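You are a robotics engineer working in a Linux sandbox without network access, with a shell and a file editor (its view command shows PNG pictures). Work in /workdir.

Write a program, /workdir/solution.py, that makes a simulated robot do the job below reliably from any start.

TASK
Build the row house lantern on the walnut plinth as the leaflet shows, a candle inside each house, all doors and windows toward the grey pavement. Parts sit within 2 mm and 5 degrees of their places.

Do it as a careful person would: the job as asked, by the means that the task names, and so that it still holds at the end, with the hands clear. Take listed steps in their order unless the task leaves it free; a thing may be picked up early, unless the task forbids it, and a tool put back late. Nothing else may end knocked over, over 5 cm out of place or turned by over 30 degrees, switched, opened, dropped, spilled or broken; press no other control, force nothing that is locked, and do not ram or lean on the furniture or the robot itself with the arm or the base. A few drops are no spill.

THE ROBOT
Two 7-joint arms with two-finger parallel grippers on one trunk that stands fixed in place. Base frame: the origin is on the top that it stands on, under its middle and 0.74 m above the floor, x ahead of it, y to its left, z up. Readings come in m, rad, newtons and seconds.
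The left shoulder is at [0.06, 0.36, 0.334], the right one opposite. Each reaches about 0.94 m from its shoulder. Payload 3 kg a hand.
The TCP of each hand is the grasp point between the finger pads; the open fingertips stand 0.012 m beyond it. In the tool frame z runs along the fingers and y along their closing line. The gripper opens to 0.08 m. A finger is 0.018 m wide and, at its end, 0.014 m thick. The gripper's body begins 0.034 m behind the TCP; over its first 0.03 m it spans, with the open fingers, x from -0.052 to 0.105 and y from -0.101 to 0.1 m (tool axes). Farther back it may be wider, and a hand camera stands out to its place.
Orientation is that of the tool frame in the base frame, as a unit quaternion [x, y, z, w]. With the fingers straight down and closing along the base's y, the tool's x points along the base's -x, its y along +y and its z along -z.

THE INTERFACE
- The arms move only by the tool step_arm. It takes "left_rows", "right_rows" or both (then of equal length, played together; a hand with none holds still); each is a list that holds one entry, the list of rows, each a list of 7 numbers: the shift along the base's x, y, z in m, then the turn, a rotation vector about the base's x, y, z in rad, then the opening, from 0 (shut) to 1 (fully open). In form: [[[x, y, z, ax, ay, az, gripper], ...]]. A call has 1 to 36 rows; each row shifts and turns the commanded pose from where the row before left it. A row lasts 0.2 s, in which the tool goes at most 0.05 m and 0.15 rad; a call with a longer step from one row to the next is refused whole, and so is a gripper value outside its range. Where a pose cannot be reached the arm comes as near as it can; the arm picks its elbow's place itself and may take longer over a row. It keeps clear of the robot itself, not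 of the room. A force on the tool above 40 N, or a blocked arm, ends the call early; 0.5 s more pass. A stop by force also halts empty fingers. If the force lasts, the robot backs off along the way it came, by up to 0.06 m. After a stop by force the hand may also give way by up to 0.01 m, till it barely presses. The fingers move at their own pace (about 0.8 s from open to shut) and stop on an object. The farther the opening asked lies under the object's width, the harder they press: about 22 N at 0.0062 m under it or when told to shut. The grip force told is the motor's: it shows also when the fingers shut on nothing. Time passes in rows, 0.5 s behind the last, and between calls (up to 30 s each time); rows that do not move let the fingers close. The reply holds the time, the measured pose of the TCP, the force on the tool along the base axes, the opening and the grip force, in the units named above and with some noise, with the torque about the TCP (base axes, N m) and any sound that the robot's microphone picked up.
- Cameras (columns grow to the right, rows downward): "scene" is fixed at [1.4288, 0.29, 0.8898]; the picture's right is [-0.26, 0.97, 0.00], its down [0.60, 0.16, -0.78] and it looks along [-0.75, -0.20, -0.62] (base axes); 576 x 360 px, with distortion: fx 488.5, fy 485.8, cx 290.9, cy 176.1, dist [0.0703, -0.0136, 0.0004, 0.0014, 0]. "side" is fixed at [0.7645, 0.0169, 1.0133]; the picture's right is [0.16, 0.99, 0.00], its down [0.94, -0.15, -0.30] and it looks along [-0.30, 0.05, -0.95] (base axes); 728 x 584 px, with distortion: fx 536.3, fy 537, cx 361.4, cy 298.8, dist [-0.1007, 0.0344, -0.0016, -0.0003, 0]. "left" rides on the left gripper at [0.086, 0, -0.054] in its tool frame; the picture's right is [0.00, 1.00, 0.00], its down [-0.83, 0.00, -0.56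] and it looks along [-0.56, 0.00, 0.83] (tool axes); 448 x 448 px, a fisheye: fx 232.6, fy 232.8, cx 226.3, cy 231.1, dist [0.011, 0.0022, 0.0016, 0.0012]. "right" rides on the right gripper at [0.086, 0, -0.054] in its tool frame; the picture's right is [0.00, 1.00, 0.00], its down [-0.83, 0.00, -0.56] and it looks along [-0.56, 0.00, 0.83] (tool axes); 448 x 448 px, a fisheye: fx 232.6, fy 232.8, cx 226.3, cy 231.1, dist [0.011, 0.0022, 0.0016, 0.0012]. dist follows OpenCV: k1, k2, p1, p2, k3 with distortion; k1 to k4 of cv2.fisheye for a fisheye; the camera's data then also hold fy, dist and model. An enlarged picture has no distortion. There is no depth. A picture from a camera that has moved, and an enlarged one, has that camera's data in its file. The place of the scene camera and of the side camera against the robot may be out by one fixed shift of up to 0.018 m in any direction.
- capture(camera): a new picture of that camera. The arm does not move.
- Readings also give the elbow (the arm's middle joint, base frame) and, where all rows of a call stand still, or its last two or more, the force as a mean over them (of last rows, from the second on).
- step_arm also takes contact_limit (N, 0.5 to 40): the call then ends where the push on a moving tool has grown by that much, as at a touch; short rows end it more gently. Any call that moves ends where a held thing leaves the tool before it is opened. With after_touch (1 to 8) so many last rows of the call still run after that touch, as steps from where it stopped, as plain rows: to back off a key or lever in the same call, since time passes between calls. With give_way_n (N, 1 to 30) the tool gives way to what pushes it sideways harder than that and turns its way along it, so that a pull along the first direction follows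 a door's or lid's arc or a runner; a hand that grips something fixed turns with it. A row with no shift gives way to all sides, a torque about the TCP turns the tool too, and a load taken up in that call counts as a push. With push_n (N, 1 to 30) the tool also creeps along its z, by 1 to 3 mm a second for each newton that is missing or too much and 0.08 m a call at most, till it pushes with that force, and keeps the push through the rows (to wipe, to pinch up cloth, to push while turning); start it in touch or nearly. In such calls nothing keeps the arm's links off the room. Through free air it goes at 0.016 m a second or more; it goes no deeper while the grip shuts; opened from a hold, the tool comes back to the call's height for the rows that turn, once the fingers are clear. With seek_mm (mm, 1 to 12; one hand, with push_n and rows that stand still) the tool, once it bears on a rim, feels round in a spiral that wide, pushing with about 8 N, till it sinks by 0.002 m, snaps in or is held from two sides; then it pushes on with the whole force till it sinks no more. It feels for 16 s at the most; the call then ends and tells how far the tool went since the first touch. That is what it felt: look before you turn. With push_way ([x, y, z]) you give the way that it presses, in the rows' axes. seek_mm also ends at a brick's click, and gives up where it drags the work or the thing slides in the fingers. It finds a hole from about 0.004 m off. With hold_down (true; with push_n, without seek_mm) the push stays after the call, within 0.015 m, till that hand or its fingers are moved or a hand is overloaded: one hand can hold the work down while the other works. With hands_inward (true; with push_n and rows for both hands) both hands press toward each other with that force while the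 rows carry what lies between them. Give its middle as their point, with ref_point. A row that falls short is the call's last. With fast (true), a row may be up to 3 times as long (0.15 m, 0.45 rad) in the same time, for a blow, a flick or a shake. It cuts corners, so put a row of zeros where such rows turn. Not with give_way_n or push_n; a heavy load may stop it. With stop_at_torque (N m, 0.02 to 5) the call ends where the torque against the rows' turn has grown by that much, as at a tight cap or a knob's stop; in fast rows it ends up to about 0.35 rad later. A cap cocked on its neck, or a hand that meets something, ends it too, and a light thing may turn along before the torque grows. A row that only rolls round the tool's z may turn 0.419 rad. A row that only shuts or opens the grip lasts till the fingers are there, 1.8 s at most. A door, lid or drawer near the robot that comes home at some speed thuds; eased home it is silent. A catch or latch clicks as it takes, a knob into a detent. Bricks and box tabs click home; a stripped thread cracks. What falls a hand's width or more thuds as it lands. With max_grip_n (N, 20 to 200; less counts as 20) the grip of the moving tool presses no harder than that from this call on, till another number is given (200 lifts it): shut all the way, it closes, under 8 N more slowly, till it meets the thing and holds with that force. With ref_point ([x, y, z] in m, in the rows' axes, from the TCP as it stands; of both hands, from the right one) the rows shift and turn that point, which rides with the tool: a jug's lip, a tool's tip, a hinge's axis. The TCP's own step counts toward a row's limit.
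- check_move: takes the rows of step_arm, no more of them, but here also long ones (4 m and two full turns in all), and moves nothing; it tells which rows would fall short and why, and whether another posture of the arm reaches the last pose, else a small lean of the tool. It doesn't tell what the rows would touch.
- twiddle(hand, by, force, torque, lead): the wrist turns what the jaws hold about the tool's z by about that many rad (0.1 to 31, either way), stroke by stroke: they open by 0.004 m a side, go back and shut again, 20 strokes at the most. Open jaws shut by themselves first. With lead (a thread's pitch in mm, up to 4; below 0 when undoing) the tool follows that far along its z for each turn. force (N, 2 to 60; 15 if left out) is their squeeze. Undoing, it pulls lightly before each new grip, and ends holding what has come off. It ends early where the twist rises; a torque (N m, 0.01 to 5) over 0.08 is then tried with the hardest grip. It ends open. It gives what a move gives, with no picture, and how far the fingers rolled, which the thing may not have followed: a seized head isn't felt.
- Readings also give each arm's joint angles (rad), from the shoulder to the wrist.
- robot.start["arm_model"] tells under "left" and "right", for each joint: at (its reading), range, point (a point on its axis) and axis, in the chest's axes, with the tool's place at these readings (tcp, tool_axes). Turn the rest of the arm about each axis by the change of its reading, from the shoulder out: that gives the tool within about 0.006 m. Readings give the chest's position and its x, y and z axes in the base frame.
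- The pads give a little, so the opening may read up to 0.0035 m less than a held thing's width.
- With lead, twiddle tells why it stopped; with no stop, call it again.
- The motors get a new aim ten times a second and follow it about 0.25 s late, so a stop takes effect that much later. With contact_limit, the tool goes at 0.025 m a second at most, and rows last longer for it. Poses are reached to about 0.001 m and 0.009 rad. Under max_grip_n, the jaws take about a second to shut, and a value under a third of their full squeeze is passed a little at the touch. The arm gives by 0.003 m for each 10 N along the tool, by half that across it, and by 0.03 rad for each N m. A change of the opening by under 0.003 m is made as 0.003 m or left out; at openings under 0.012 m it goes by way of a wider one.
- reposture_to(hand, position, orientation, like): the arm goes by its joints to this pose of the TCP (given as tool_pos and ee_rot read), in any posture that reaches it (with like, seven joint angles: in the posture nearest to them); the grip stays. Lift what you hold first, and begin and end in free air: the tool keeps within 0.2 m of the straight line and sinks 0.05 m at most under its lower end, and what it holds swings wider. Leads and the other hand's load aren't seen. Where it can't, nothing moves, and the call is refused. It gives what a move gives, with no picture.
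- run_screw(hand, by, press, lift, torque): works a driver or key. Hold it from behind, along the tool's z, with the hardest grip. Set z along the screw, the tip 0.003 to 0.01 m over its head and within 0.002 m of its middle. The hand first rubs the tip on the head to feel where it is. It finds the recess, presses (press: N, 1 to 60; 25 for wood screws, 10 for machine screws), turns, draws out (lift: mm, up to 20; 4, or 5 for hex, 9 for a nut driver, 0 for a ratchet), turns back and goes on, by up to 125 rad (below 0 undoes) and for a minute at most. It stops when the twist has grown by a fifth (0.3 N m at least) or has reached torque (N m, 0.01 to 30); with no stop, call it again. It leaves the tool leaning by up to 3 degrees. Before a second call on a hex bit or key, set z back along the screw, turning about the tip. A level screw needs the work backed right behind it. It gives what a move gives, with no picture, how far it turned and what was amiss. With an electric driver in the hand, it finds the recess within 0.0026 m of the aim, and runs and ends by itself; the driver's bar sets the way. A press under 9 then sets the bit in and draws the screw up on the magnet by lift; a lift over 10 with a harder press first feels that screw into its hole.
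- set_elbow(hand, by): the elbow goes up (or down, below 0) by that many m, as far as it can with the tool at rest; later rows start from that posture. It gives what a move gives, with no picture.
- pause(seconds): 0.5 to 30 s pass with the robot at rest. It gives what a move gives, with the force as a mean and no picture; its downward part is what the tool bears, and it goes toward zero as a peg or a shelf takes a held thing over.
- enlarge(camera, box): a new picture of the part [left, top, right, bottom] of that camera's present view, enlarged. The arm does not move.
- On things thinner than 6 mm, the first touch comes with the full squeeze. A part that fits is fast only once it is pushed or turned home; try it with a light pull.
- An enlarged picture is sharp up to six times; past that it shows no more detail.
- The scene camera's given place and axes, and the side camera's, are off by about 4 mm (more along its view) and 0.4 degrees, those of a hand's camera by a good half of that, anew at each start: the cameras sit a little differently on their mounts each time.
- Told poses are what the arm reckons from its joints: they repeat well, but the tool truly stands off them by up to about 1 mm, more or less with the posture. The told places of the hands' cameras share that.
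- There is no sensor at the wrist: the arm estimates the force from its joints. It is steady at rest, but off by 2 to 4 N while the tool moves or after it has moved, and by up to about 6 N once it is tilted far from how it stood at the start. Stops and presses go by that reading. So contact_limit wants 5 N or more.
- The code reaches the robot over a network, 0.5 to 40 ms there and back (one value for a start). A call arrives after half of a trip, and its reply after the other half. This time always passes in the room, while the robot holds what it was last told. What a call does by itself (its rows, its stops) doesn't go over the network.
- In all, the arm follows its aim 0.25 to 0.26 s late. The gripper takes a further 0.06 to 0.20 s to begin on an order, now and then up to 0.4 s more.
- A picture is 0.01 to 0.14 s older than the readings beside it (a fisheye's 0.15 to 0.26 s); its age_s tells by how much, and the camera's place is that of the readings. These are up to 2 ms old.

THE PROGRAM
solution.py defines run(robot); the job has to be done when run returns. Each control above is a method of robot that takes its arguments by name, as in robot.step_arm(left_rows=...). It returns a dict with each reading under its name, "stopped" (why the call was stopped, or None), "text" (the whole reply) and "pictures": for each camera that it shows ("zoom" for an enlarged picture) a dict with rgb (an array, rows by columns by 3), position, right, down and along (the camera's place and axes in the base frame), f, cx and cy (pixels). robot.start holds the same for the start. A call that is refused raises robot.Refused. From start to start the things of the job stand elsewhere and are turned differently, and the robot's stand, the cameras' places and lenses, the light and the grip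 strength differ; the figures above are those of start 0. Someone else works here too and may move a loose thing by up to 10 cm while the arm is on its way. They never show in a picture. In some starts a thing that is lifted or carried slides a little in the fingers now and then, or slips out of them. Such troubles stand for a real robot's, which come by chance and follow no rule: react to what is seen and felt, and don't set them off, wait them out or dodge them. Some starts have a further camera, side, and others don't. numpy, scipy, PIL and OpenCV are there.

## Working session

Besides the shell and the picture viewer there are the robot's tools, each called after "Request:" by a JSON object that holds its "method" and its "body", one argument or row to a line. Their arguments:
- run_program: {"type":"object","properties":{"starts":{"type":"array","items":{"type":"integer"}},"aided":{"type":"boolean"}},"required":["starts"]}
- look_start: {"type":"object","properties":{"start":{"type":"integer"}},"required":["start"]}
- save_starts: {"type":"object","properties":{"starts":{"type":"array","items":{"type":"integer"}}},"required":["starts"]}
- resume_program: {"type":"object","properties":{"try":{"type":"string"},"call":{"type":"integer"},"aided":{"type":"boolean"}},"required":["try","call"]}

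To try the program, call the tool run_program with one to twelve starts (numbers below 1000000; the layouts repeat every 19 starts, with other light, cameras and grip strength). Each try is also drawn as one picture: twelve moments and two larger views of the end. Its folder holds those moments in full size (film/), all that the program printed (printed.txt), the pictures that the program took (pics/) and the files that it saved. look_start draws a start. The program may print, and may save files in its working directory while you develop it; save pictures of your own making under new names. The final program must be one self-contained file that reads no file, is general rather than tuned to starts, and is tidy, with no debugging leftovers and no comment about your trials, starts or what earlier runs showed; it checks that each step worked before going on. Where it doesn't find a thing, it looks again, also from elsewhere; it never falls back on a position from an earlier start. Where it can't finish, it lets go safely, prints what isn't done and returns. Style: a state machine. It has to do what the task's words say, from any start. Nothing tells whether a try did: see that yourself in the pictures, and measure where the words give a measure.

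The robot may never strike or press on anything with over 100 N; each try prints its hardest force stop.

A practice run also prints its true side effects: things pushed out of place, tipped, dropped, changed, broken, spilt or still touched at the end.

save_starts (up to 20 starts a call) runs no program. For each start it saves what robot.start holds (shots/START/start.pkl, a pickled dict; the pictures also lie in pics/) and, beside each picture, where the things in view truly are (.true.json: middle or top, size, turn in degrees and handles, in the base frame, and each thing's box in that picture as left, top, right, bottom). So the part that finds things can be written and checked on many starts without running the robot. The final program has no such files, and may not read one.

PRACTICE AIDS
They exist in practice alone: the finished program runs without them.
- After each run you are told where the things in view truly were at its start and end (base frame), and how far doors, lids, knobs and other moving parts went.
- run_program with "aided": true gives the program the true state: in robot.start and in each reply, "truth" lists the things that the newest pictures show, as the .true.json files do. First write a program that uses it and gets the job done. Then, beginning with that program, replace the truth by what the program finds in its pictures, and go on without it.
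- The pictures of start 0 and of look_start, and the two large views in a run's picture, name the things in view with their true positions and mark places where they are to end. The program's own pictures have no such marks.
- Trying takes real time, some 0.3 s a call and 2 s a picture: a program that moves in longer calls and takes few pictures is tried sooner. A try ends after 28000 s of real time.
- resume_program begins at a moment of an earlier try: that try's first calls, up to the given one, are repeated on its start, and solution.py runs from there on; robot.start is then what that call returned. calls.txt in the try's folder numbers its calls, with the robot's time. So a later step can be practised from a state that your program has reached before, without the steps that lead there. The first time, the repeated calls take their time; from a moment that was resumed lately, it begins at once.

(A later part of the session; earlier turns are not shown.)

```bash
cd /workdir; grep -v stopped runs/018_start6/printed.txt | cut -c1-170 | head -230
```

```text
survey>CALIBRATE n36 t27 real39 cpu7 4 things
calibrate>TAKE_STOCK n57 t62 real70 cpu2 [-1.8 -0.6 -0. ] [ 0.11  0.02 -0.37]
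take_stock>SURVEY n57 t62 real108 cpu31 20 things
survey>TAKE_STOCK n90 t113 real158 cpu1 20 things
take_stock>SURVEY n90 t113 real173 cpu16 18 things
survey>TAKE_STOCK n122 t147 real214 cpu4 18 things
take_stock>CHOOSE n122 t147 real238 cpu23 19 things
choose>INSPECT n122 t147 real238 cpu0 == the candle of panel 2
    examine@126 candle 1 e0.95 p0.69 s198 lead 999 lean 0 err -0.3 1.3 y0.0
plan>APPROACH n128 t179 real262 cpu0 left final=True az12 tilt-0 gap47 at [0.   0.   0.02]
    refit@132 candle e0.97 p0.73 s198 moved [1.  0.6 0.5] err 0.7 1.9 y0.0
    feel 9.1 force [-0.6  1.6 -0.3]
Setback with the candle of panel 2: the hand met something
grasp>CHOOSE n135 t188 real272 cpu0 gap 46.9
choose>INSPECT n135 t188 real272 cpu0 == the candle of panel 2
    examine@139 candle 1 e0.21 p0.48 s176 lead 999 lean 0 err 7.3 -3.8 y0.0
    examine@139 candle 3 e0.52 p0.64 s160 lead 999 lean 138 err 10.3 -2.3 y0.0
    examine@143 candle 1 e0.95 p0.69 s185 lead 999 lean 0 err -0.2 1.1 y0.0
    examine@143 candle 3 e0.95 p0.69 s185 lead 999 lean 0 err -0.2 1.1 y0.0
    examine@147 candle 1 e0.94 p0.69 s191 lead 999 lean 0 err -0.0 1.0 y0.0
plan>APPROACH n149 t197 real282 cpu0 left final=True az-12 tilt-0 gap47 at [0.   0.   0.02]
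    refit@153 candle e0.96 p0.70 s185 moved [0.2 0.  0.4] err 0.2 1.1 y0.0
    feel 0.2 force [-0.1  0.6 -0.2]
grasp>TRANSPORT n157 t206 real292 cpu0 gap 32.6
    held@162 e0.65 p0.44 s163 moved [0.  0.1 0.4] turn 1.2 err 0.6 0.5 y0.0
    refit@163 plinth e0.86 p0.74 s1449 moved [ 1.2 -0.5 -0.7] err 1.1 0.2 y0.1
    refit@164 plinth e0.63 p0.76 s2248 moved [ 1.1 -0.5 -0.6] err 1.0 0.2 y0.2
    feel 0.4 force [-1.2  1.7  0.1]
    trim [-0.1  0.3  0.8]
    refit@178 candle e0.93 p0.70 s161 moved [-1.6 -0.2  0.6] err 0.7 0.1 y0.0
    refit@179 plinth e0.59 p0.75 s2618 moved [-0.5 -0.   0.7] err 0.5 0.2 y0.2
    mismatch 0.97 -0.31 mm 0.0 deg
choose>INSPECT n179 t227 real323 cpu0 == the candle of panel 2
    examine@183 candle 1 e0.96 p0.84 s198 lead 999 lean 0 err 0.6 1.9 y0.0
plan>APPROACH n185 t231 real326 cpu0 left final=True az-12 tilt-0 gap47 at [0.   0.   0.02]
    refit@189 candle e0.95 p0.84 s196 moved [ 0.5 -0.5  0.4] err 1.0 1.4 y0.0
    feel -0.1 force [ 0.5  2.3 -0.2]
grasp>TRANSPORT n193 t241 real335 cpu0 gap 32.6
    held@198 e0.65 p0.51 s165 moved [ 0.8  0.3 -0.1] turn 1.0 err 1.5 -0.3 y0.0
    refit@199 plinth e0.87 p0.75 s1602 moved [ 0.7 -0.7 -0.9] err 1.1 -0.4 y0.1
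    refit@200 plinth e0.66 p0.76 s2565 moved [ 0.6 -0.6 -0.9] err 1.0 -0.4 y0.2
    feel 0.8 force [1.2 2.  1.4]
    trim [ 0.  -0.1  1.1]
    refit@209 candle e0.94 p0.70 s163 moved [-0.9  0.5  0.6] err -0.2 0.7 y0.0
    refit@210 plinth e0.64 p0.71 s2607 moved [-0.6  0.6  0.4] err 0.4 0.2 y0.2
    mismatch 0.30 0.17 mm 0.0 deg
Setback with the candle of panel 2: no such part is to be seen
choose>SURVEY n210 t258 real356 cpu0 == the candle of panel 2
survey>TAKE_STOCK n242 t274 real378 cpu1 19 things
take_stock>CHOOSE n242 t274 real388 cpu10 20 things
choose>VERIFY n242 t274 real388 cpu0 == the candle of panel 2
    refit@246 candle e0.92 p0.69 s159 moved [-0.2 -0.5  0.5] err 0.6 -0.4 y0.0
    refit@247 plinth e0.65 p0.85 s2536 moved [-0.2 -0.4  0.2] err 0.2 -0.2 y0.1
    mismatch 0.86 -0.09 mm 0.0 deg
choose>VERIFY n247 t288 real399 cpu0 == the candle of panel 2
    refit@251 candle e0.93 p0.68 s160 moved [ 0.  -0.3  0.3] err -0.4 0.0 y0.0
    refit@252 plinth e0.67 p0.91 s2739 moved [-0.2  0.1 -0.4] err 0.0 -0.1 y0.1
    mismatch 0.56 0.80 mm 0.0 deg
choose>INSPECT n252 t291 real402 cpu0 == the candle of panel 2
    examine@256 candle 1 e0.94 p0.87 s163 lead 999 lean 0 err 0.5 1.6 y0.0
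    examine@256 candle 3 e0.94 p0.87 s163 lead 999 lean 0 err 0.5 1.6 y0.0
    examine@260 candle 1 e0.94 p0.88 s163 lead 999 lean 0 err 0.3 1.6 y0.0
plan>APPROACH n262 t298 real409 cpu0 left final=True az-0 tilt-0 gap47 at [0.    0.    0.023]
    refit@266 candle e0.94 p0.87 s160 moved [0.8 0.2 0.5] err 1.0 1.8 y0.0
    feel 0.1 force [ 0.3  1.8 -1.2]
grasp>TRANSPORT n270 t308 real418 cpu0 gap 32.6
    held@275 e0.65 p0.57 s170 moved [-0.6  0.5  0.1] turn 1.1 err 0.8 0.3 y0.0
    refit@276 plinth e0.94 p0.88 s1349 moved [ 1.1 -0.7 -0.3] err 1.1 -0.8 y0.2
    refit@277 plinth e0.69 p0.85 s2402 moved [ 0.9 -0.7 -0.5] err 0.9 -0.7 y0.2
    feel 0.7 force [-0.9  1.2  2.1]
    trim [ 0.8 -0.5  1. ]
    refit@291 candle e0.93 p0.74 s161 moved [0.3 0.  0.6] err 0.4 0.4 y0.0
    refit@292 plinth e0.68 p0.74 s2648 moved [-0.1  0.7  0.4] err 0.8 -0.1 y0.2
    mismatch 0.94 0.38 mm 0.0 deg
choose>INSPECT n292 t329 real447 cpu0 == the red ground floor of panel 3
    examine@296 red upper floor 1 e0.78 p0.63 s1060 lead 42 lean 0 err 0.8 0.3 y-0.1
Setback with the red ground floor of panel 3: it is another part
choose>INSPECT n296 t332 real451 cpu0 == the red ground floor of panel 3
    examine@300 red upper floor 1 e0.78 p0.60 s1060 lead 38 lean 0 err 0.6 0.4 y-0.1
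Setback with the red ground floor of panel 3: it is another part
choose>INSPECT n300 t336 real455 cpu0 == the red ground floor of panel 3
    examine@304 red ground floor 1 e0.74 p0.74 s709 lead 70 lean 0 err 2.4 0.7 y0.2
    examine@304 red ground floor 6 e0.74 p0.74 s709 lead 70 lean 0 err 2.4 0.7 y0.2
    examine@308 red ground floor 1 e0.74 p0.76 s702 lead 68 lean 0 err 1.7 0.6 y0.2
plan>APPROACH n310 t344 real466 cpu0 left final=True az51 tilt-20 gap64 at [0.008 0.    0.024]
    refit@314 red ground floor e0.79 p0.73 s516 moved [-0.9  1.1 -1.2] err 0.9 1.7 y0.2
    feel 0.2 force [ 1.1  1.1 -1.4]
grasp>TRANSPORT n318 t356 real476 cpu0 gap 52.0
    held@323 e0.82 p0.86 s329 moved [ 0.2  0.5 -0.2] turn 0.1 err 0.3 0.3 y-0.3
    refit@324 plinth e0.62 p0.63 s965 moved [ 0.7 -1.6 -0.6] err 1.6 -1.6 y0.2
    refit@325 plinth e0.63 p0.64 s1041 moved [-0.3  0.3 -0.7] err 0.5 0.2 y0.1
    feel 4.0 force [-2.   2.6 -0.8]
Setback with the red ground floor of panel 3: it does not go down
    held@334 e0.82 p0.87 s329 moved [-0.1 -0.9  0.1] turn 0.0 err 0.9 1.8 y0.1
    feel 0.1 force [ 1.4  2.  -1. ]
Setback with the red ground floor of panel 3: a part is set aside
choose>INSPECT n339 t388 real532 cpu0 == the teal ground floor of panel 3
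    examine@343 teal ground floor 1 e0.75 p0.58 s1206 lead 75 lean 0 err 1.1 0.9 y0.2
plan>APPROACH n345 t394 real539 cpu0 left final=True az41 tilt-10 gap64 at [0.006 0.    0.036]
    refit@349 teal ground floor e0.80 p0.60 s757 moved [ 0.7  0.2 -0.8] err 1.7 1.1 y0.1
    feel -0.7 force [-1.3  2.3 -0.8]
grasp>TRANSPORT n353 t405 real549 cpu0 gap 52.0
    held@358 e0.73 p0.91 s606 moved [ 0.6 -0.7 -0.4] turn 0.1 err -0.5 1.5 y-0.2
    refit@359 plinth e0.87 p0.80 s1051 moved [-0.5  0.2  0.1] err -1.0 1.5 y0.2
    refit@360 plinth e0.64 p0.81 s1572 moved [-0.4  0.1  0.3] err -0.9 1.4 y0.1
    feel 0.4 force [ 0.5  0.9 -2.4]
    trim [0.2 0.2 0.7]
    refit@369 teal ground floor e0.80 p0.71 s864 moved [-0.   0.2  0.3] err -1.3 2.2 y-0.2
    refit@370 plinth e0.75 p0.84 s2009 moved [ 0.  -0.3 -0. ] err -0.9 1.0 y0.1
    mismatch 0.56 0.07 mm 0.3 deg
choose>INSPECT n370 t422 real575 cpu0 == the yellow ground floor of panel 3
    examine@374 yellow ground floor 1 e0.80 p0.60 s1104 lead 69 lean 0 err 1.3 -0.4 y0.4
plan>APPROACH n376 t429 real583 cpu0 left final=True az43 tilt0 gap64 at [0.    0.    0.036]
    refit@380 yellow ground floor e0.77 p0.59 s885 moved [ 0.3  2.1 -0. ] err 1.6 1.7 y0.5
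    feel 0.4 force [-0.6 -0.3 -1.2]
grasp>TRANSPORT n384 t441 real595 cpu0 gap 51.7
    held@389 e0.68 p0.84 s674 moved [ 1.1 -0.5  0.5] turn 0.1 err -0.9 2.3 y-0.1
    refit@390 plinth e0.94 p0.86 s867 moved [0.2 0.3 0.3] err -0.7 1.3 y0.2
    refit@391 plinth e0.75 p0.86 s1024 moved [0.3 0.3 0.4] err -0.5 1.3 y0.2
    feel 0.5 force [-0.7  0.8 -0.2]
    trim [-0.2  0.2  0.8]
    refit@400 yellow ground floor e0.83 p0.64 s870 moved [-0.4 -0.2  0.2] err -1.0 2.3 y0.3
    refit@401 plinth e0.78 p0.75 s1386 moved [-0.4 -0.5 -0.6] err -0.9 0.8 y0.1
    mismatch 0.28 0.71 mm 0.1 deg
choose>INSPECT n401 t458 real620 cpu0 == the red ground floor of panel 3
    examine@405 red ground floor 1 e0.75 p0.75 s694 lead 73 lean 0 err 2.3 0.7 y-0.2
plan>APPROACH n407 t464 real626 cpu0 left final=True az51 tilt-30 gap64 at [0.016 0.    0.032]
    refit@411 red ground floor e0.74 p0.77 s483 moved [-1.   0.9 -1. ] err 1.3 1.6 y-0.3
    feel 0.4 force [ 0.7  2.2 -1.4]
grasp>TRANSPORT n415 t476 real636 cpu0 gap 52.0
    held@420 e0.67 p0.87 s276 moved [0.2 0.3 0.4] turn 0.1 err 1.3 -0.5 y0.1
    refit@421 plinth e0.82 p0.67 s707 moved [ 1.2 -0.6 -0.1] err 0.2 0.2 y0.0
    refit@422 plinth e0.65 p0.62 s889 moved [ 1.  -0.2 -0.4] err 0.0 0.6 y0.0
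    feel 0.1 force [-1.5  1.7 -0.3]
    trim [-0.   0.1  0.4]
    refit@431 red ground floor e0.81 p0.66 s870 moved [-0.5  0.   1.2] err 0.7 -0.4 y0.3
    refit@432 plinth e0.79 p0.63 s1248 moved [-0.3 -0.2  0.8] err -0.3 0.4 y0.1
    mismatch 0.24 0.66 mm 0.2 deg
choose>INSPECT n432 t494 real662 cpu0 == the red upper floor of panel 4
    examine@436 red upper floor 1 e0.79 p0.59 s1060 lead 42 lean 0 err 0.6 0.4 y-0.1
plan>APPROACH n438 t497 real666 cpu0 left final=True az-137 tilt-0 gap64 at [0.   0.   0.03]
    refit@442 red upper floor e0.88 p0.46 s825 moved [-1.6 -0.2 -0.7] err -1.0 0.2 y-0.2
    feel 0.9 force [-0.2  1.7  0.3]
grasp>TRANSPORT n446 t514 real680 cpu0 gap 52.0
    held@452 e0.70 p0.79 s678 moved [-0.7  0.3  0.1] turn 0.5 err 1.1 0.2 y0.0
    refit@453 red ground floor e0.86 p0.68 s918 moved [ 0.4 -0.3 -0.3] err 1.1 -0.8 y0.3
    refit@454 plinth e0.82 p0.63 s994 moved [ 0.7 -1.  -0.4] err 0.4 -0.6 y0.1
    feel 0.1 force [0.4 1.7 0.9]
    trim [-0.  -0.   0.3]
    refit@465 red upper floor e0.76 p0.73 s867 moved [-0.5 -0.4 -0. ] err -0.1 0.4 y-0.2
    refit@466 plinth e0.81 p0.65 s1306 moved [-0.6  0.8  0.5] err -0.2 0.2 y0.1
    mismatch 0.84 0.28 mm 0.3 deg
choose>INSPECT n466 t536 real712 cpu0 == the teal upper floor of panel 4
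    examine@470 teal upper floor 1 e0.79 p0.66 s1060 lead 52 lean 0 err 1.2 -0.3 y-0.4
plan>APPROACH n472 t539 real716 cpu0 left final=True az41 tilt-0 gap64 at [0.   0.   0.03]
    refit@476 teal upper floor e0.83 p0.66 s878 moved [-0.   1.8 -0.2] err 1.2 1.5 y-0.2
    feel 0.1 force [-2.2  2.4 -0.7]
grasp>TRANSPORT n480 t552 real727 cpu0 gap 52.0
    held@485 e0.72 p0.87 s663 moved [ 0.4 -0.7  0.3] turn 0.4 err -1.1 1.6 y-0.1
    refit@486 teal ground floor e0.86 p0.73 s860 moved [-0.7  1.1  0. ] err -1.4 1.5 y-0.3
    refit@487 plinth e0.81 p0.71 s782 moved [-0.6  1.3 -0.3] err -0.9 1.5 y0.2
    feel 0.2 force [-0.6  2.2 -1. ]
    trim [ 0.  -0.2  0.5]
    refit@496 teal upper floor e0.82 p0.65 s866 moved [-0.2 -0.   0.1] err -1.5 2.2 y0.3
    refit@497 plinth e0.81 p0.82 s1343 moved [ 0.  -0.2 -0.1] err -0.8 1.3 y0.1
    mismatch 0.38 0.59 mm 0.2 deg
choose>INSPECT n497 t567 real747 cpu0 == the yellow upper floor of panel 4
    examine@501 yellow upper floor 1 e0.81 p0.66 s1060 lead 57 lean 0 err 0.2 0.8 y0.4
plan>APPROACH n503 t573 real754 cpu0 left final=True az57 tilt0 gap64 at [0.   0.   0.03]
    refit@507 yellow upper floor e0.86 p0.73 s878 moved [-0.5  1.6 -0.3] err -0.3 2.4 y0.5
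    feel 0.7 force [-2.   2.3 -1.8]
grasp>TRANSPORT n511 t586 real765 cpu0 gap 52.0
    held@516 e0.68 p0.86 s667 moved [ 0.3 -0.5  0.4] turn 0.1 err -0.3 1.8 y-0.2
    refit@517 yellow ground floor e0.88 p0.74 s917 moved [-0.   0.1 -0.1] err -0.9 1.8 y0.2
    refit@518 plinth e0.80 p0.76 s802 moved [-0.3  0.8  0.1] err -1.1 2.1 y0.1
    feel -0.1 force [-2.2  1.  -0.2]
    trim [-0.3 -0.3  0.4]
    refit@532 yellow upper floor e0.76 p0.73 s867 moved [-1.  -0.4  0. ] err -1.1 1.8 y-0.1
    refit@533 plinth e0.81 p0.72 s1280 moved [-0.2 -1.2  0.3] err -1.4 0.9 y0.1
    mismatch 0.98 0.32 mm 0.2 deg
choose>INSPECT n533 t605 real798 cpu0 == the teal upper floor of panel 5
    examine@537 teal upper floor 1 e0.79 p0.66 s1088 lead 65 lean 0 err 0.8 -0.2 y-0.2
plan>APPROACH n539 t611 real807 cpu1 left final=True az-44 tilt-30 gap68 at [ 0.013 -0.     0.027]
    refit@543 teal upper floor e0.83 p0.69 s894 moved [ 0.7 -0.7 -0.4] err 1.5 -0.9 y-0.3
    feel -0.0 force [-0.6 -0.5 -0.2]
grasp>TRANSPORT n547 t624 real816 cpu0 gap 56.1
    held@552 e0.73 p0.78 s524 moved [-0.7 -0.6  0.6] turn 0.7 err 0.6 1.7 y-0.1
    refit@553 teal upper floor e0.73 p0.71 s965 moved [ 2.4 -0.3 -0.7] err 0.4 1.5 y0.2
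    refit@554 plinth e0.62 p0.60 s1133 moved [ 1.1  0.2 -0.9] err -0.2 1.1 y0.1
    feel 0.8 force [ 0.9  1.3 -1.4]
    trim [0.2 0.5 0.8]
    refit@568 teal upper floor e0.65 p0.61 s1060 moved [-0.1  1.1  0.1] err -0.2 1.7 y-0.2
    refit@568 teal upper floor e0.65 p0.63 s1081 moved [0.2 1.3 0.3] err 0.1 2.0 y-0.1
    refit@569 plinth e0.74 p0.75 s1346 moved [-0.1  0.3  0.8] err -0.4 1.4 y0.1
    mismatch 0.90 0.16 mm 0.3 deg
choose>INSPECT n569 t642 real845 cpu0 == the gable roof of panel 6
    examine@573 gable roof 1 e0.87 p0.81 s380 lead 9 lean 0 err 1.1 -0.1 y0.2
plan>APPROACH n575 t645 real850 cpu0 left final=True az56 tilt0 gap64 at [0.    0.    0.024]
    refit@579 gable roof e0.85 p0.64 s306 moved [-0.5  1.7 -0.8] err 0.6 1.6 y-0.1
    feel 0.1 force [-1.1  0.6 -2. ]
grasp>TRANSPORT n583 t658 real860 cpu0 gap 52.0
    held@588 e0.88 p0.90 s292 moved [ 0.8 -0.5  0.6] turn 2.1 err -0.7 2.4 y0.2
    refit@589 red upper floor e0.89 p0.59 s798 moved [-0.8  0.8  0.1] err -1.0 2.4 y-0.0
    refit@590 plinth e0.78 p0.22 s393 moved [-0.8  1.2  1.8] err -1.1 2.6 y-0.3
    feel 0.3 force [-1.4  1.8 -2.7]
    trim [0.2 0.3 0.7]
    refit@600 gable roof e0.83 p0.61 s219 moved [-1.   1.4 -0.1] err -1.2 2.3 y0.3
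    refit@601 plinth e0.79 p0.81 s1369 moved [-0.4 -0.8 -1.4] err -1.6 1.8 y0.0
    mismatch 1.60 -0.21 mm 0.2 deg
Setback with the gable roof of panel 6: it is 1.6 mm and 0.2 degrees off
plan>APPROACH n603 t676 real886 cpu0 left final=True az-62 tilt0 gap64 at [0.    0.    0.018]
    refit@607 gable roof e0.80 p0.80 s357 moved [ 1.6 -2.6 -0.5] err 0.4 -0.4 y-0.1
    feel 0.4 force [-0.8  1.4 -0.6]
grasp>TRANSPORT n611 t688 real896 cpu0 gap 52.0
    held@616 e0.84 p0.93 s292 moved [0.6 0.5 1. ] turn 2.3 err 1.0 -0.6 y-0.8
    refit@617 red upper floor e0.85 p0.70 s915 moved [ 1.  -1.  -0.9] err 0.5 -0.0 y0.2
    refit@618 plinth e0.79 p0.50 s823 moved [ 1.5 -2.2 -1.3] err -0.0 -0.3 y0.1
    feel 0.6 force [-2.1  1.6 -2.7]
    trim [-0.2 -0.6  0.5]
    refit@632 gable roof e0.76 p0.91 s357 moved [-1.4  1.  -0.1] err -0.5 0.8 y-0.1
    refit@633 plinth e0.80 p0.45 s1160 moved [-0.5  1.1  0.3] err -0.5 0.8 y0.1
    mismatch 1.11 0.21 mm 0.1 deg
choose>INSPECT n633 t708 real929 cpu0 == the mansard roof of panel 6
    examine@637 mansard roof 1 e0.78 p0.89 s356 lead 42 lean 0 err 0.7 1.9 y0.8
plan>APPROACH n641 t727 real953 cpu7 left final=True az44 tilt-10 gap64 at [0.003 0.    0.023]
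    refit@645 mansard roof e0.77 p0.90 s253 moved [ 0.2 -0.7 -0.8] err 1.0 1.3 y0.8
    feel 0.1 force [-0.2  0.3 -0.5]
grasp>TRANSPORT n649 t740 real965 cpu0 gap 51.7
    held@654 e0.69 p0.95 s270 moved [ 0.6 -0.6  0.4] turn 0.4 err -0.7 1.4 y-0.1
    refit@655 yellow upper floor e0.85 p0.80 s892 moved [-0.7  0.5 -0.3] err -0.9 2.2 y-0.2
```

```bash
cd /workdir; grep -v stopped runs/018_start6/printed.txt | cut -c1-170 | sed -n 230,290p; echo; grep -E 'stopped' runs/018_start6/printed.txt | head -12; sed -n 130,137p runs/018_start6/calls.txt | cut -c1-250
```

```text
    refit@655 yellow upper floor e0.85 p0.80 s892 moved [-0.7  0.5 -0.3] err -0.9 2.2 y-0.2
    refit@656 plinth e0.77 p0.80 s849 moved [-1.   1.1 -0.2] err -1.5 1.9 y0.1
    feel 0.3 force [-0.8  2.9 -0.4]
    trim [-0.1  0.1  0.6]
    refit@665 mansard roof e0.78 p0.92 s337 moved [-0.5 -0.4 -0.1] err -1.1 1.8 y0.2
    refit@666 plinth e0.77 p0.65 s1298 moved [ 0.1 -0.7  0. ] err -1.4 1.1 y0.1
    mismatch 0.82 0.07 mm 0.1 deg
choose>INSPECT n666 t757 real995 cpu0 == the flat roof of panel 6
    examine@670 flat roof 1 e0.90 p0.76 s493 lead 182 lean 0 err 1.0 0.3 y0.3
plan>APPROACH n672 t764 real1002 cpu0 left final=True az42 tilt0 gap64 at [0.    0.    0.016]
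    refit@676 flat roof e0.89 p0.88 s437 moved [ 0.6  1.9 -0.2] err 1.6 2.2 y0.2
    feel 0.4 force [-2.  -0.1  0. ]
grasp>TRANSPORT n680 t777 real1013 cpu0 gap 51.3
    held@685 e0.68 p0.40 s368 moved [ 0.3 -0.2  0.4] turn 0.8 err -1.4 2.3 y-0.1
    refit@686 teal upper floor e0.84 p0.63 s914 moved [-0.3  0.8  0.2] err -1.6 2.3 y-0.3
    refit@687 plinth e0.79 p0.94 s374 moved [0.1 0.9 0.3] err -1.4 2.0 y0.1
    feel 0.9 force [-0.6  1.2  1.5]
    trim [0.2 0.3 1.2]
    refit@701 flat roof e0.81 p0.83 s432 moved [-0.7 -0.2  0.5] err -1.5 2.6 y0.0
    refit@702 plinth e0.75 p0.88 s1231 moved [-0.5 -0.4  0.3] err -1.9 1.6 y0.1
    mismatch 0.45 0.27 mm 0.0 deg
choose>INSPECT n702 t796 real1048 cpu0 == the chimney pot of panel 7
    examine@706 chimney pot 1 e0.82 p0.94 s133 lead 999 lean 0 err -0.1 0.8 y0.0
plan>APPROACH n708 t802 real1052 cpu0 left final=True az-12 tilt-0 gap28 at [0.   0.   0.02]
    refit@712 chimney pot e0.88 p0.94 s129 moved [ 0.5 -0.1  0. ] err 0.4 0.8 y0.0
    feel -0.1 force [-1.3  1.9  0. ]
grasp>TRANSPORT n716 t811 real1062 cpu0 gap 14.3
    held@721 e0.67 p0.59 s117 moved [-0.4  0.2  0.2] turn 1.5 err 0.7 -0.7 y0.0
    refit@722 mansard roof e0.89 p0.84 s305 moved [ 2.  -2.3 -0.8] err 0.5 -0.1 y-0.1
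    refit@723 plinth e0.82 p0.50 s179 moved [ 2.7 -4.2 -0.8] err 0.8 -2.6 y0.0
    feel 1.1 force [-0.1  2.1  4.5]
    trim [ 0.2 -0.2  1.5]
    refit@733 chimney pot e0.82 p0.68 s128 moved [-1.1  1.   0.3] err -0.5 0.2 y0.0
    refit@734 plinth e0.81 p0.71 s1333 moved [-1.5  2.7  0.8] err -0.7 0.1 y0.1
    mismatch 1.20 -0.42 mm 0.1 deg
choose>INSPECT n734 t826 real1088 cpu0 == the chimney pot of panel 7
    examine@738 chimney pot 1 e0.86 p0.89 s130 lead 999 lean 0 err 0.6 1.2 y0.0
plan>APPROACH n740 t830 real1092 cpu0 left final=True az-12 tilt-0 gap28 at [0.   0.   0.02]
    refit@744 chimney pot e0.88 p0.92 s129 moved [ 0.4 -0.2 -0. ] err 1.0 1.1 y0.0
    feel 0.1 force [ 0.4  1.6 -1.3]
grasp>TRANSPORT n748 t840 real1100 cpu0 gap 15.0
    held@753 e0.73 p0.65 s122 moved [-0.6  0.4  0.4] turn 0.4 err 0.7 -0.5 y0.0
    refit@754 flat roof e0.92 p0.86 s384 moved [ 0.3 -1.4  0.4] err 0.1 -0.3 y-0.1
    refit@755 plinth e0.67 p0.32 s567 moved [ 1.7 -3.9 -0.2] err 1.0 -3.8 y0.0
    feel -0.2 force [-2.1  2.1  0.8]
    trim [-0.1 -0.3  0.1]
    refit@764 chimney pot e0.82 p0.72 s126 moved [-0.2  0.5  0. ] err 0.4 0.1 y0.0
    refit@765 plinth e0.71 p0.61 s1383 moved [-0.   1.1 -0.7] err 1.0 -2.7 y0.1
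    mismatch 2.81 1.52 mm 0.3 deg
Setback with the chimney pot of panel 7: it is 2.8 mm and 0.3 degrees off
plan>APPROACH n767 t855 real1125 cpu0 left final=True az-48 tilt-0 gap28 at [0.   0.   0.02]
    refit@771 chimney pot e0.80 p0.73 s129 moved [ 0.4 -0.2 -0.1] err 0.9 -0.1 y0.0
    feel -0.1 force [0.2 0.8 0. ]
grasp>TRANSPORT n775 t863 real1133 cpu0 gap 13.9
    held@780 e0.75 p0.70 s114 moved [0.2 0.6 0.4] turn 0.7 err 0.4 -1.0 y0.0
    refit@781 flat roof e0.91 p0.84 s453 moved [-1.3  1.4  0.8] err 0.1 -0.3 y-0.1
    refit@782 plinth e0.77 p0.50 s504 moved [-1.6  2.1  0.3] err -0.6 -0.6 y-0.0
    feel 0.3 force [-0.4  0.5 -1.4]
    trim [-0.2 -0.2  0.6]
    refit@792 chimney pot e0.81 p0.72 s132 moved [-0.5  1.1  0.1] err 0.2 -0.2 y0.0
    refit@793 plinth e0.78 p0.74 s1388 moved [-0.1  0.6  0.2] err -0.6 0.1 y0.1

    stopped@134: in row 9 (left hand): the force on the tool changed by as much as was asked; the c
    stopped@168: in row 8 (left hand): the force on the tool changed by as much as was asked; the c
    stopped@204: in row 8 (left hand): the force on the tool changed by as much as was asked; the c
    stopped@329: in row 7 (left hand): the force on the tool changed by as much as was asked; the c
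    stopped@1008: in row 7 (left hand): the force on the tool changed by as much as was asked; the c
130 181.2 s step_arm
131 182.2 s pause
132 182.2 s enlarge
133 183.4 s step_arm
134 186.9 s step_arm
135 188.2 s step_arm
136 188.2 s check_move
137 190.8 s step_arm
```

```bash
cd /workdir; for s in 12 15; do echo == $s; grep -E 'Setback|things|mismatch|feel (-?[2-9]|[1-9][0-9])|calibrate|refused' runs/018_start$s/printed.txt | cut -c1-150 | head -64; done
```

```text
== 12
survey>CALIBRATE n36 t27 real36 cpu5 4 things
calibrate>TAKE_STOCK n57 t60 real65 cpu2 [-1.  -2.5 -1. ] [-0.04  0.1  -0.15]
take_stock>CHOOSE n57 t60 real93 cpu19 21 things
    mismatch 0.53 -0.51 mm 0.0 deg
    mismatch 0.61 -0.28 mm 0.0 deg
    mismatch 0.80 0.11 mm 0.0 deg
    mismatch 0.31 -0.04 mm 0.0 deg
Setback with the teal ground floor of panel 3: a part is set aside
    mismatch 0.34 -0.03 mm 0.1 deg
    mismatch 0.63 -0.35 mm 0.0 deg
    mismatch 0.49 -0.11 mm 0.3 deg
    mismatch 0.54 -0.18 mm 0.2 deg
Setback with the yellow upper floor of panel 4: the fingers have no room
Setback with the yellow upper floor of panel 4: a part is set aside
    mismatch 0.62 -0.07 mm 0.0 deg
    mismatch 0.19 0.03 mm 0.0 deg
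    mismatch 0.14 -0.94 mm 0.1 deg
    mismatch 0.92 -1.27 mm 0.3 deg
    mismatch 1.05 0.02 mm 0.0 deg
    mismatch 1.73 -1.06 mm 0.0 deg
Setback with the chimney pot of panel 7: it is 1.7 mm and 0.0 degrees off
    mismatch 0.90 -0.60 mm 0.1 deg
    mismatch 0.52 -0.08 mm 0.2 deg
    mismatch 0.75 -0.27 mm 0.3 deg
Setback with the tree of panel 8: the fingers have no room
Setback with the tree of panel 8: a part is set aside
    mismatch 0.85 0.50 mm 0.9 deg
    mismatch 0.10 -0.88 mm 0.1 deg
    mismatch 0.87 -0.74 mm 1.9 deg
    mismatch 1.45 0.11 mm 2.7 deg
    mismatch 1.02 0.03 mm 3.8 deg
Setback with the tree of panel 8: it is 1.0 mm and 3.8 degrees off
    mismatch 1.01 0.32 mm 7.0 deg
Setback with the tree of panel 8: it is 1.0 mm and 7.0 degrees off
    feel 9.0 force [-2.4 -1.5  0.2]
Setback with the tree of panel 8: it does not go down
Setback with the tree of panel 8: a part is set aside
    mismatch 1.22 1.18 mm 15.1 deg
Setback with the tree of panel 8: it is 1.2 mm and 15.1 degrees off
    mismatch 2.55 4.17 mm 27.3 deg
Setback with the tree of panel 8: it is 2.5 mm and 27.3 degrees off
Setback with the tree of panel 8: it found no way there; nothing moved
Setback with the tree of panel 8: a part is set aside
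    feel 14.6 force [-0.9 -0.9  1.6]
Setback with the tree of panel 8: it does not go down
Setback with the tree of panel 8: its support is not where it was
Setback with the tree of panel 8: a part is set aside
Setback with the tree of panel 8: its support is not where it was
Setback with the tree of panel 8: a part is set aside
Setback with the tree of panel 8: its support is not where it was
Setback with the tree of panel 8: a part is set aside
Setback with the tree of panel 8: its support is not where it was
Setback with the tree of panel 8: a part is set aside
Setback with the tree of panel 8: the grip no longer fits
Setback with the gable roof of panel 6: the plinth is not where it was
survey>TAKE_STOCK n1090 t1363 real1788 cpu1 21 things
take_stock>CHOOSE n1090 t1363 real1788 cpu0 21 things
Setback with the gable roof of panel 6: the plinth is not where it was
survey>TAKE_STOCK n1127 t1386 real1816 cpu1 21 things
take_stock>CHOOSE n1127 t1386 real1817 cpu0 21 things
Setback with the gable roof of panel 6: the plinth is not where it was
survey>TAKE_STOCK n1164 t1407 real1844 cpu1 21 things
take_stock>CHOOSE n1164 t1407 real1844 cpu0 21 things
Setback with the gable roof of panel 6: the plinth is not where it was
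== 15
survey>CALIBRATE n36 t26 real35 cpu4 4 things
calibrate>TAKE_STOCK n57 t59 real65 cpu2 [-1.7 -1.1 -1.8] [ 0.2  -0.04 -0.03]
take_stock>CHOOSE n57 t59 real95 cpu19 21 things
    mismatch 1.42 0.83 mm 0.0 deg
    mismatch 1.26 0.69 mm 0.0 deg
    mismatch 0.73 0.47 mm 0.0 deg
Setback with the red ground floor of panel 3: the fingers have no room
Setback with the red ground floor of panel 3: a part is set aside
    mismatch 0.44 0.26 mm 0.0 deg
    mismatch 0.32 0.31 mm 0.4 deg
    mismatch 0.49 0.37 mm 0.2 deg
    mismatch 0.80 0.69 mm 0.2 deg
    mismatch 0.47 0.84 mm 0.0 deg
    mismatch 0.95 0.63 mm 0.2 deg
    mismatch 0.70 -0.07 mm 0.2 deg
    mismatch 1.09 0.49 mm 0.1 deg
Setback with the mansard roof of panel 6: the part has gone
survey>TAKE_STOCK n526 t626 real819 cpu2 20 things
take_stock>CHOOSE n526 t626 real821 cpu2 21 things
    mismatch 0.67 0.62 mm 0.2 deg
    mismatch 0.90 -0.04 mm 0.3 deg
    mismatch 0.84 0.39 mm 0.1 deg
    mismatch 1.36 0.56 mm 0.2 deg
    mismatch 0.52 0.28 mm 0.2 deg
    mismatch 1.57 0.83 mm 0.0 deg
Setback with the chimney pot of panel 7: it is 1.6 mm and 0.0 degrees off
    mismatch 1.35 0.41 mm 0.0 deg
Setback with the chimney pot of panel 7: there is no way to grip it
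survey>TAKE_STOCK n712 t815 real1067 cpu1 21 things
take_stock>CHOOSE n712 t815 real1068 cpu0 21 things
    mismatch 1.26 -0.45 mm 0.2 deg
    mismatch 0.88 1.14 mm 0.3 deg
    mismatch 2.03 1.13 mm 0.0 deg
Setback with the chimney pot of panel 7: it is 2.0 mm and 0.0 degrees off
    mismatch 0.06 0.18 mm 0.0 deg
Setback with the chimney pot of panel 7: there is no way to grip it
survey>TAKE_STOCK n795 t886 real1174 cpu1 21 things
take_stock>CHOOSE n795 t886 real1175 cpu0 21 things
    mismatch 1.63 -0.85 mm 0.1 deg
Setback with the gable roof of panel 6: it is 1.6 mm and 0.1 degrees off
    mismatch 0.80 0.37 mm 0.3 deg
    mismatch 0.72 0.89 mm 0.2 deg
    mismatch 0.10 0.41 mm 0.1 deg
Setback with the chimney pot of panel 7: there is no way to grip it
survey>TAKE_STOCK n874 t964 real1292 cpu1 21 things
take_stock>CHOOSE n874 t964 real1292 cpu0 21 things
    mismatch 0.63 -0.37 mm 0.0 deg
    mismatch 0.85 0.53 mm 0.2 deg
    mismatch 1.08 0.72 mm 0.4 deg
Setback with the chimney pot of panel 7: there is no way to grip it
survey>TAKE_STOCK n925 t1011 real1364 cpu1 21 things
take_stock>CHOOSE n925 t1011 real1364 cpu0 21 things
    mismatch 0.94 -0.68 mm 0.2 deg
    mismatch 0.53 0.46 mm 0.1 deg
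    mismatch 1.05 0.78 mm 1.1 deg
Setback with the chimney pot of panel 7: there is no way to grip it
survey>TAKE_STOCK n976 t1053 real1436 cpu3 21 things
take_stock>CHOOSE n976 t1053 real1436 cpu0 21 things
Setback with the gable roof of panel 6: the plinth is not where it was
survey>TAKE_STOCK n1014 t1082 real1478 cpu4 21 things
take_stock>CHOOSE n1014 t1082 real1479 cpu0 21 things
Setback with the gable roof of panel 6: the plinth is not where it was
survey>SURVEY n1051 t1109 real1514 cpu4 20 things
survey>TAKE_STOCK n1083 t1128 real1538 cpu3 21 things
```

```bash
cd /workdir; cat dev/src/p1_mesh.py; cat dev/off.py dev/util.py; cat dev/t_plan.py
```

```text
# ---------------------------------------------------------------- shapes

def loft(rings, paints):
    """A solid through anticlockwise rings (mm), closed at both ends.

    paints names the colour of each band between two rings, or of all; '-' is no set colour.
    """
    rings = np.array(rings, float) * MM
    paints = paints.split()
    return rings, paints * (len(rings) - 1) if len(paints) == 1 else paints


def boxy(profile, paints, x=0.0, y=0.0):
    """A loft of rectangles, each given as half width, half depth and height."""
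    return loft([[(x + i * a, y + j * b, z) for i, j in ((1, -1), (1, 1), (-1, 1), (-1, -1))]
                 for a, b, z in profile], paints)


def block(xs, ys, zs, paint='-'):
    a, b = np.ptp(xs) / 2, np.ptp(ys) / 2
    return boxy([(0, 0, zs[0]), (a, b, zs[0]), (a, b, zs[1]), (0, 0, zs[1])], paint, np.mean(xs), np.mean(ys))


def circle(radius, sides):
    angles = np.arange(sides) * 2 * np.pi / sides
    return 2 * radius / (1 + np.cos(np.pi / sides)) * np.stack([np.cos(angles), np.sin(angles)], 1)


def lathed(profile, paints, x=0.0, y=0.0, sides=24):
    """A loft of circles, each given as radius and height."""
    return loft([[(x + a, y + b, z) for a, b in circle(r, sides)] for r, z in profile], paints)


def patch(outline, paint):
    """A flat patch of paint that shows on the side from which its outline runs anticlockwise."""
    middle = [np.mean(outline, 0)] * len(outline)
    return loft([middle, outline, middle], '- ' + paint)


def prisms_of(rings):
    """Upright prisms that enclose a loft: centre, half sizes and the radius of the corners."""
    for lower, upper in zip(rings, rings[1:]):
        rise = upper[:, 2].min() - lower[:, 2].max()
        if rise < 1 * MM:
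            continue
        steps = 1 + int(np.abs(upper - lower)[:, :2].max() / (7 * MM))
        for step in range(steps):
            points = np.concatenate([lower + (upper - lower) * (step + k) / steps for k in (0, 1)])
            half = np.ptp(points, axis=0) / 2
            yield [*(points.min(0) + half), *half, half[:2].min() if len(lower) > 4 else 0]


class Shape:
    """The faces, edges, colours and bulk of a thing.  Its origin is the middle of its foot."""

    def __init__(self, lofts, spacing=2 * MM, bulk=None):
        quads, paints, edges = [], [], []
        for rings, bands in lofts:
            sides = rings.shape[1]
            after = np.roll(rings, -1, axis=1)
            quads.append(np.stack([rings[:-1], after[:-1], after[1:], rings[1:]], 2).reshape(-1, 4, 3))
            face = len(paints) + np.arange(len(bands) * sides).reshape(-1, sides)
            paints += [paint for paint in bands for _ in range(sides)]
            for i, j in itertools.product(range(len(bands)), range(sides)):
                edges.append((rings[i, j], rings[i + 1, j], face[i, j], face[i, j - 1]))
                if i:
                    edges.append((rings[i, j], after[i, j], face[i, j], face[i - 1, j]))
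        self.quads = np.concatenate(quads)
        self.paints = np.array(paints)
        areas = np.cross(self.quads[:, 2] - self.quads[:, 0], self.quads[:, 3] - self.quads[:, 1]) / 2
        self.normals, self.areas = unit(areas), length(areas)
        self.vertices = np.unique(self.quads.reshape(-1, 3).round(6), axis=0)
        self.prisms = np.array([prism for rings, _ in bulk or lofts for prism in prisms_of(rings)])
        low, high = (self.prisms[:, :3] - self.prisms[:, 3:6]).min(0), (self.prisms[:, :3] + self.prisms[:, 3:6]).max(0)
        self.centre, self.half = (high + low) / 2, (high - low) / 2
        self.radius = length(self.half)
        self.sample_edges(edges, spacing)
        self.sample_faces(2 * spacing)
        self.hull = np.concatenate([self.edge_points, self.skin])

    def sample_edges(self, edges, spacing):
        starts, ends, first, second = (np.array(column) for column in zip(*edges))
        bend = dots(self.normals[first], self.normals[second])
        spans = length(ends - starts)
        counts = ((bend < 0.9999) & (spans > 0.7 * MM)) * np.maximum(1, np.round(spans / spacing)).astype(int)
        edge = np.repeat(np.arange(len(counts)), counts)
        share = (np.concatenate([np.arange(n) for n in counts]) + 0.5) / counts[edge]
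        self.edge_points = starts[edge] + share[:, None] * (ends - starts)[edge]
        self.edge_ways = unit(ends - starts)[edge]
        self.edge_spans = spans[edge] / counts[edge]
        self.edge_faces = np.stack([first, second], 1)[edge]
        self.edge_creased = (bend < np.cos(40 * DEG))[edge]

    def sample_faces(self, spacing):
        count = int(self.areas.sum() / spacing ** 2)
        steps = np.arange(count) + 0.5
        self.skin_faces = np.searchsorted(np.cumsum(self.areas), steps / count * self.areas.sum())
        u, v = (0.1 + 0.8 * (steps * ratio % 1)[:, None] for ratio in (0.7548777, 0.5698403))
        a, b, c, d = self.quads[self.skin_faces].transpose(1, 0, 2)
        self.skin = (a + u * (b - a)) * (1 - v) + (d + u * (c - d)) * v

    def facing(self, eye):
        return dots(self.normals, eye - self.quads[:, 0]) > 1e-9

    def hides(self, eye, points):
        """Which points lie behind one of the faces, as seen from an eye."""
        front = self.facing(eye)
        corners, normals, rays = self.quads[front] - eye, self.normals[front], points - eye
        behind = rays @ normals.T < dots(normals, corners[:, 0]) - 0.05 * MM
        for fence in np.cross(corners, np.roll(corners, -1, axis=1)).transpose(1, 2, 0):
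            behind &= rays @ fence <= 1e-16
        return behind.any(1)

    def edges_seen(self, eye):
        """The edge samples that show from an eye, as outline or as crease."""
        fronts = self.facing(eye)[self.edge_faces].sum(1)
        index = np.flatnonzero((fronts == 1) | (fronts == 2) & self.edge_creased)
        return index[~self.hides(eye, self.edge_points[index])]

    def skin_seen(self, eye):
        """The painted samples that show from an eye, and how squarely they face it."""
        slant = dots(self.normals[self.skin_faces], unit(eye - self.skin))
        index = np.flatnonzero((slant > 0.15) & (self.paints[self.skin_faces] != '-'))
        index = index[~self.hides(eye, self.skin[index])]
        return index, slant[index]

    def crossed(self, eye, points):
        """Which lines of sight from an eye pass through the bulk on the way to their points."""
        rays = (points - eye)[:, None] + 1e-12
        centres, halves = self.prisms[:, :3] - eye, self.prisms[:, 3:6] - 0.5 * MM
        first, second = (centres - halves) / rays, (centres + halves) / rays
        enter, leave = np.minimum(first, second).max(2), np.maximum(first, second).min(2)
        return ((enter < leave) & (enter < 1) & (leave > 0)).any(1)

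    def distance(self, points):
        """How far points lie outside the bulk; negative inside."""
        corner = self.prisms[:, 6]
        beyond = np.abs(points[:, None] - self.prisms[:, :3]) - self.prisms[:, 3:6]
        x, y, z = beyond[..., 0] + corner, beyond[..., 1] + corner, beyond[..., 2]
        flat = np.hypot(np.maximum(x, 0), np.maximum(y, 0)) + np.minimum(np.maximum(x, y), 0) - corner
        return (np.hypot(np.maximum(flat, 0), np.maximum(z, 0)) + np.minimum(np.maximum(flat, z), 0)).min(1)
"""offline: rebuild Picture objects from a log.pkl"""
from util import *
import sys,time
_loadsample=None
for f in sorted(glob.glob('/workdir/dev/src/p[0-7]*.py')): exec(compile(open(f).read(),f,'exec'))
KINDS={'walnut plinth':PLINTH,'battery candle':CANDLE,'chimney pot':CHIMNEY,'gable roof piece':GABLE,'flat roof piece':FLAT,'mansard roof piece':MANSARD,'model tree':TREE}
for c in COLOURS: KINDS[c+' ground floor piece']=GROUND[c]; KINDS[c+' upper floor piece']=UPPER[c]
def from_truth(t):
    k=KINDS[t['name']]; c=np.array(t['centre']); yaw=t['yaw']*DEG
    z=0.005 if c[2]-k.shape.half[2]>0.0025 else 0
    return Thing(k.shape,pose((c[0],c[1],z),turn(Z*yaw)),k)
def load(path):
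    d=pickle.load(open(path,'rb'))
    class R: start=d['start']
    arm=Arm(R,'left'); cam=Camera(arm); pics={}
    for z in d['log']:
        arm.tool,arm.gap=z['tool'],z['gap']; pics.setdefault(z['tag'],[]).append(Picture(cam,z))
    pts=square(0.3,30)+(0.42,0.05,0); cam.balance(pics['wide'],pts)
    return cam,pics,d['truth']
def draw(pic,things,z=1,covers=None):
    im=cv2.resize(np.clip(pic.balanced,0,255).astype(np.uint8),None,fx=z,fy=z)
    for t in things:
        o=Outline.of(t,pic,(lambda p:pic.frames(p)) if t in pic.hand else (lambda p:pic.shows(p,[c for c in (things if covers is None else covers) if c is not t and c not in pic.hand])))
        for u in (pic.project(o.points)[0]+.5)*z-.5: cv2.circle(im,tuple(int(round(v*8)) for v in u),5,(0,255,255),-1,cv2.LINE_AA,3)
    return im[::-1,::-1]
LOGS=sorted(glob.glob('/workdir/runs/00[89]*/log.pkl'))
import json,glob,pickle,numpy as np,cv2
np.set_printoptions(precision=4,suppress=True,linewidth=200)
def truth(s):
    th={}
    for f in sorted(glob.glob(f'/workdir/shots/{s}/pics/*.true.json')):
        for t in json.load(open(f))['things']:
            th[(t['name'],tuple(t['centre']))]=t
    return list(th.values())
def start(s): return pickle.load(open(f'/workdir/shots/{s}/start.pkl','rb'))
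def loadpic(path):
    path=path.replace('.png','').replace('.json','')
    d=json.load(open(path+'.json'))
    for k in ('position','right','down','along','dist'):
        if k in d: d[k]=np.array(d[k],float)
    d['rgb']=cv2.imread(path+'.png')[:,:,::-1].copy()
    return d
def project(p,P):
    P=np.asarray(P,float)-p['position']
    x,y,z=P@p['right'],P@p['down'],P@p['along']
    fy=p.get('fy',p['f']); m=p.get('model')
    if m=='fisheye':
        r=np.hypot(x,y)+1e-12; t=np.arctan2(r,z); k=p['dist']; t2=t*t
        td=t*(1+t2*(k[0]+t2*(k[1]+t2*(k[2]+t2*k[3])))); a,b=x/r*td,y/r*td
    else:
        a,b=x/z,y/z
        if m=='radial':
            k1,k2,p1,p2,k3=p['dist']; r2=a*a+b*b; g=1+r2*(k1+r2*(k2+r2*k3))
            a,b=a*g+2*p1*a*b+p2*(r2+2*a*a),b*g+p1*(r2+2*b*b)+2*p2*a*b
    return np.stack([p['cx']+p['f']*a,p['cy']+fy*b],-1)
def ortho(p,x0,x1,y0,y1,z,res):
    xs=np.arange(x1,x0,-res); ys=np.arange(y1,y0,-res)
    X,Y=np.meshgrid(xs,ys,indexing='ij')
    uv=project(p,np.stack([X,Y,X*0+z],-1)).astype(np.float32)
    return cv2.remap(p['rgb'],uv[...,0],uv[...,1],cv2.INTER_LINEAR)
def save(n,im): cv2.imwrite(n,np.ascontiguousarray(im[:,:,::-1]))
def grid(ims,n):
    h=max(i.shape[0] for i in ims); w=max(i.shape[1] for i in ims)
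    ims=[np.pad(i,((0,h-i.shape[0]),(0,w-i.shape[1]),(0,0))) for i in ims]
    while len(ims)%n: ims.append(ims[0]*0)
    return np.vstack([np.hstack(ims[i:i+n]) for i in range(0,len(ims),n)])
from scipy.optimize import least_squares
def hit(p,uv,z):
    f=lambda xy: project(p,[xy[0],xy[1],z])-uv
    d=p['along']; x0=p['position']+d*(z-p['position'][2])/d[2]
    return np.r_[least_squares(f,x0[:2]).x,z]
from off import *
K={k.name:k for k in list(KINDS.values())+[TRAY,LEAFLET,PLINTH]}
def show(s): 
    g=s.grip.frame; return 'tilt%.0f m%.1f'%((np.pi-lean(s.tool))/DEG*np.sign(s.tool[2,0]+1e-9),(s.gap-s.grip.width)*500)
for st in map(int,sys.argv[1:]):
    class R: start=start(st)
    L,Rr=Arm(R,'left'),Arm(R,'right'); S=Scene([MAST,L.pedestal,Rr.pedestal])
    S.things=[Thing(K[n].shape,f,K[n]) for n,f in pickle.load(open('scene_10.pkl','rb')) if n in('tray','leaflet')]
    seen=[]
    for t in truth(st):
        if t['name'] in KINDS and all(length(np.array(t['centre'])-c)>.01 for c in seen): seen.append(np.array(t['centre'])); S.things.append(from_truth(t))
    P=S.all(PLINTH)[0]; P.frame[2,3]=0; out=[]; t0=time.time()
    for step in leaflet_steps():
        goal=P.frame@step.place; c=[t for t in S.all(step.kind) if not hasattr(t,'done')]
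        if not c: 
            c=[S.resting(step.kind,np.eye(3),S.free_spots(Thing(step.kind.shape,pose(),step.kind),P.centre)[0])]; S.things+=c
            if step.kind is not TREE: out.append('(fake %s)'%step.kind.name)
        part=c[0]; goals=spins(step.kind,goal); t1=time.time()
        def attempt(part,goals):
            for A in (L,Rr):
                for po in A.postures(part.centre):
                    r=Planner(A,S.others(part),po).transfer(part,goals,anywhere)
                    if r: return A.name[0],round(po[1]/DEG),r
        r=attempt(part,goals); tag=''
        if r is None:
            r=attempt(part,[S.resting(part.kind,turn(a*DEG*Z),s).frame for s in S.free_spots(part,P.centre) for a in range(0,360,45)]); tag='STAGE'
        if r is None: out.append('NONE %s %s;'%(step.kind.name,part.centre[:2].round(2)))
        elif tag or r[:2]!=('l',0) or time.time()-t1>4: out.append('%s %s %s%d r%.0f %s>%s %.0fs;'%(tag,step.kind.name[:9],r[0],r[1],r[2][0].grip.cost/.6,show(r[2][0]),show(r[2][1]),time.time()-t1))
        part.frame=goal; part.done=1
    print(st,round(heading(P.frame)/DEG),'%.0fs'%(time.time()-t0),' '.join(out),flush=True)
```

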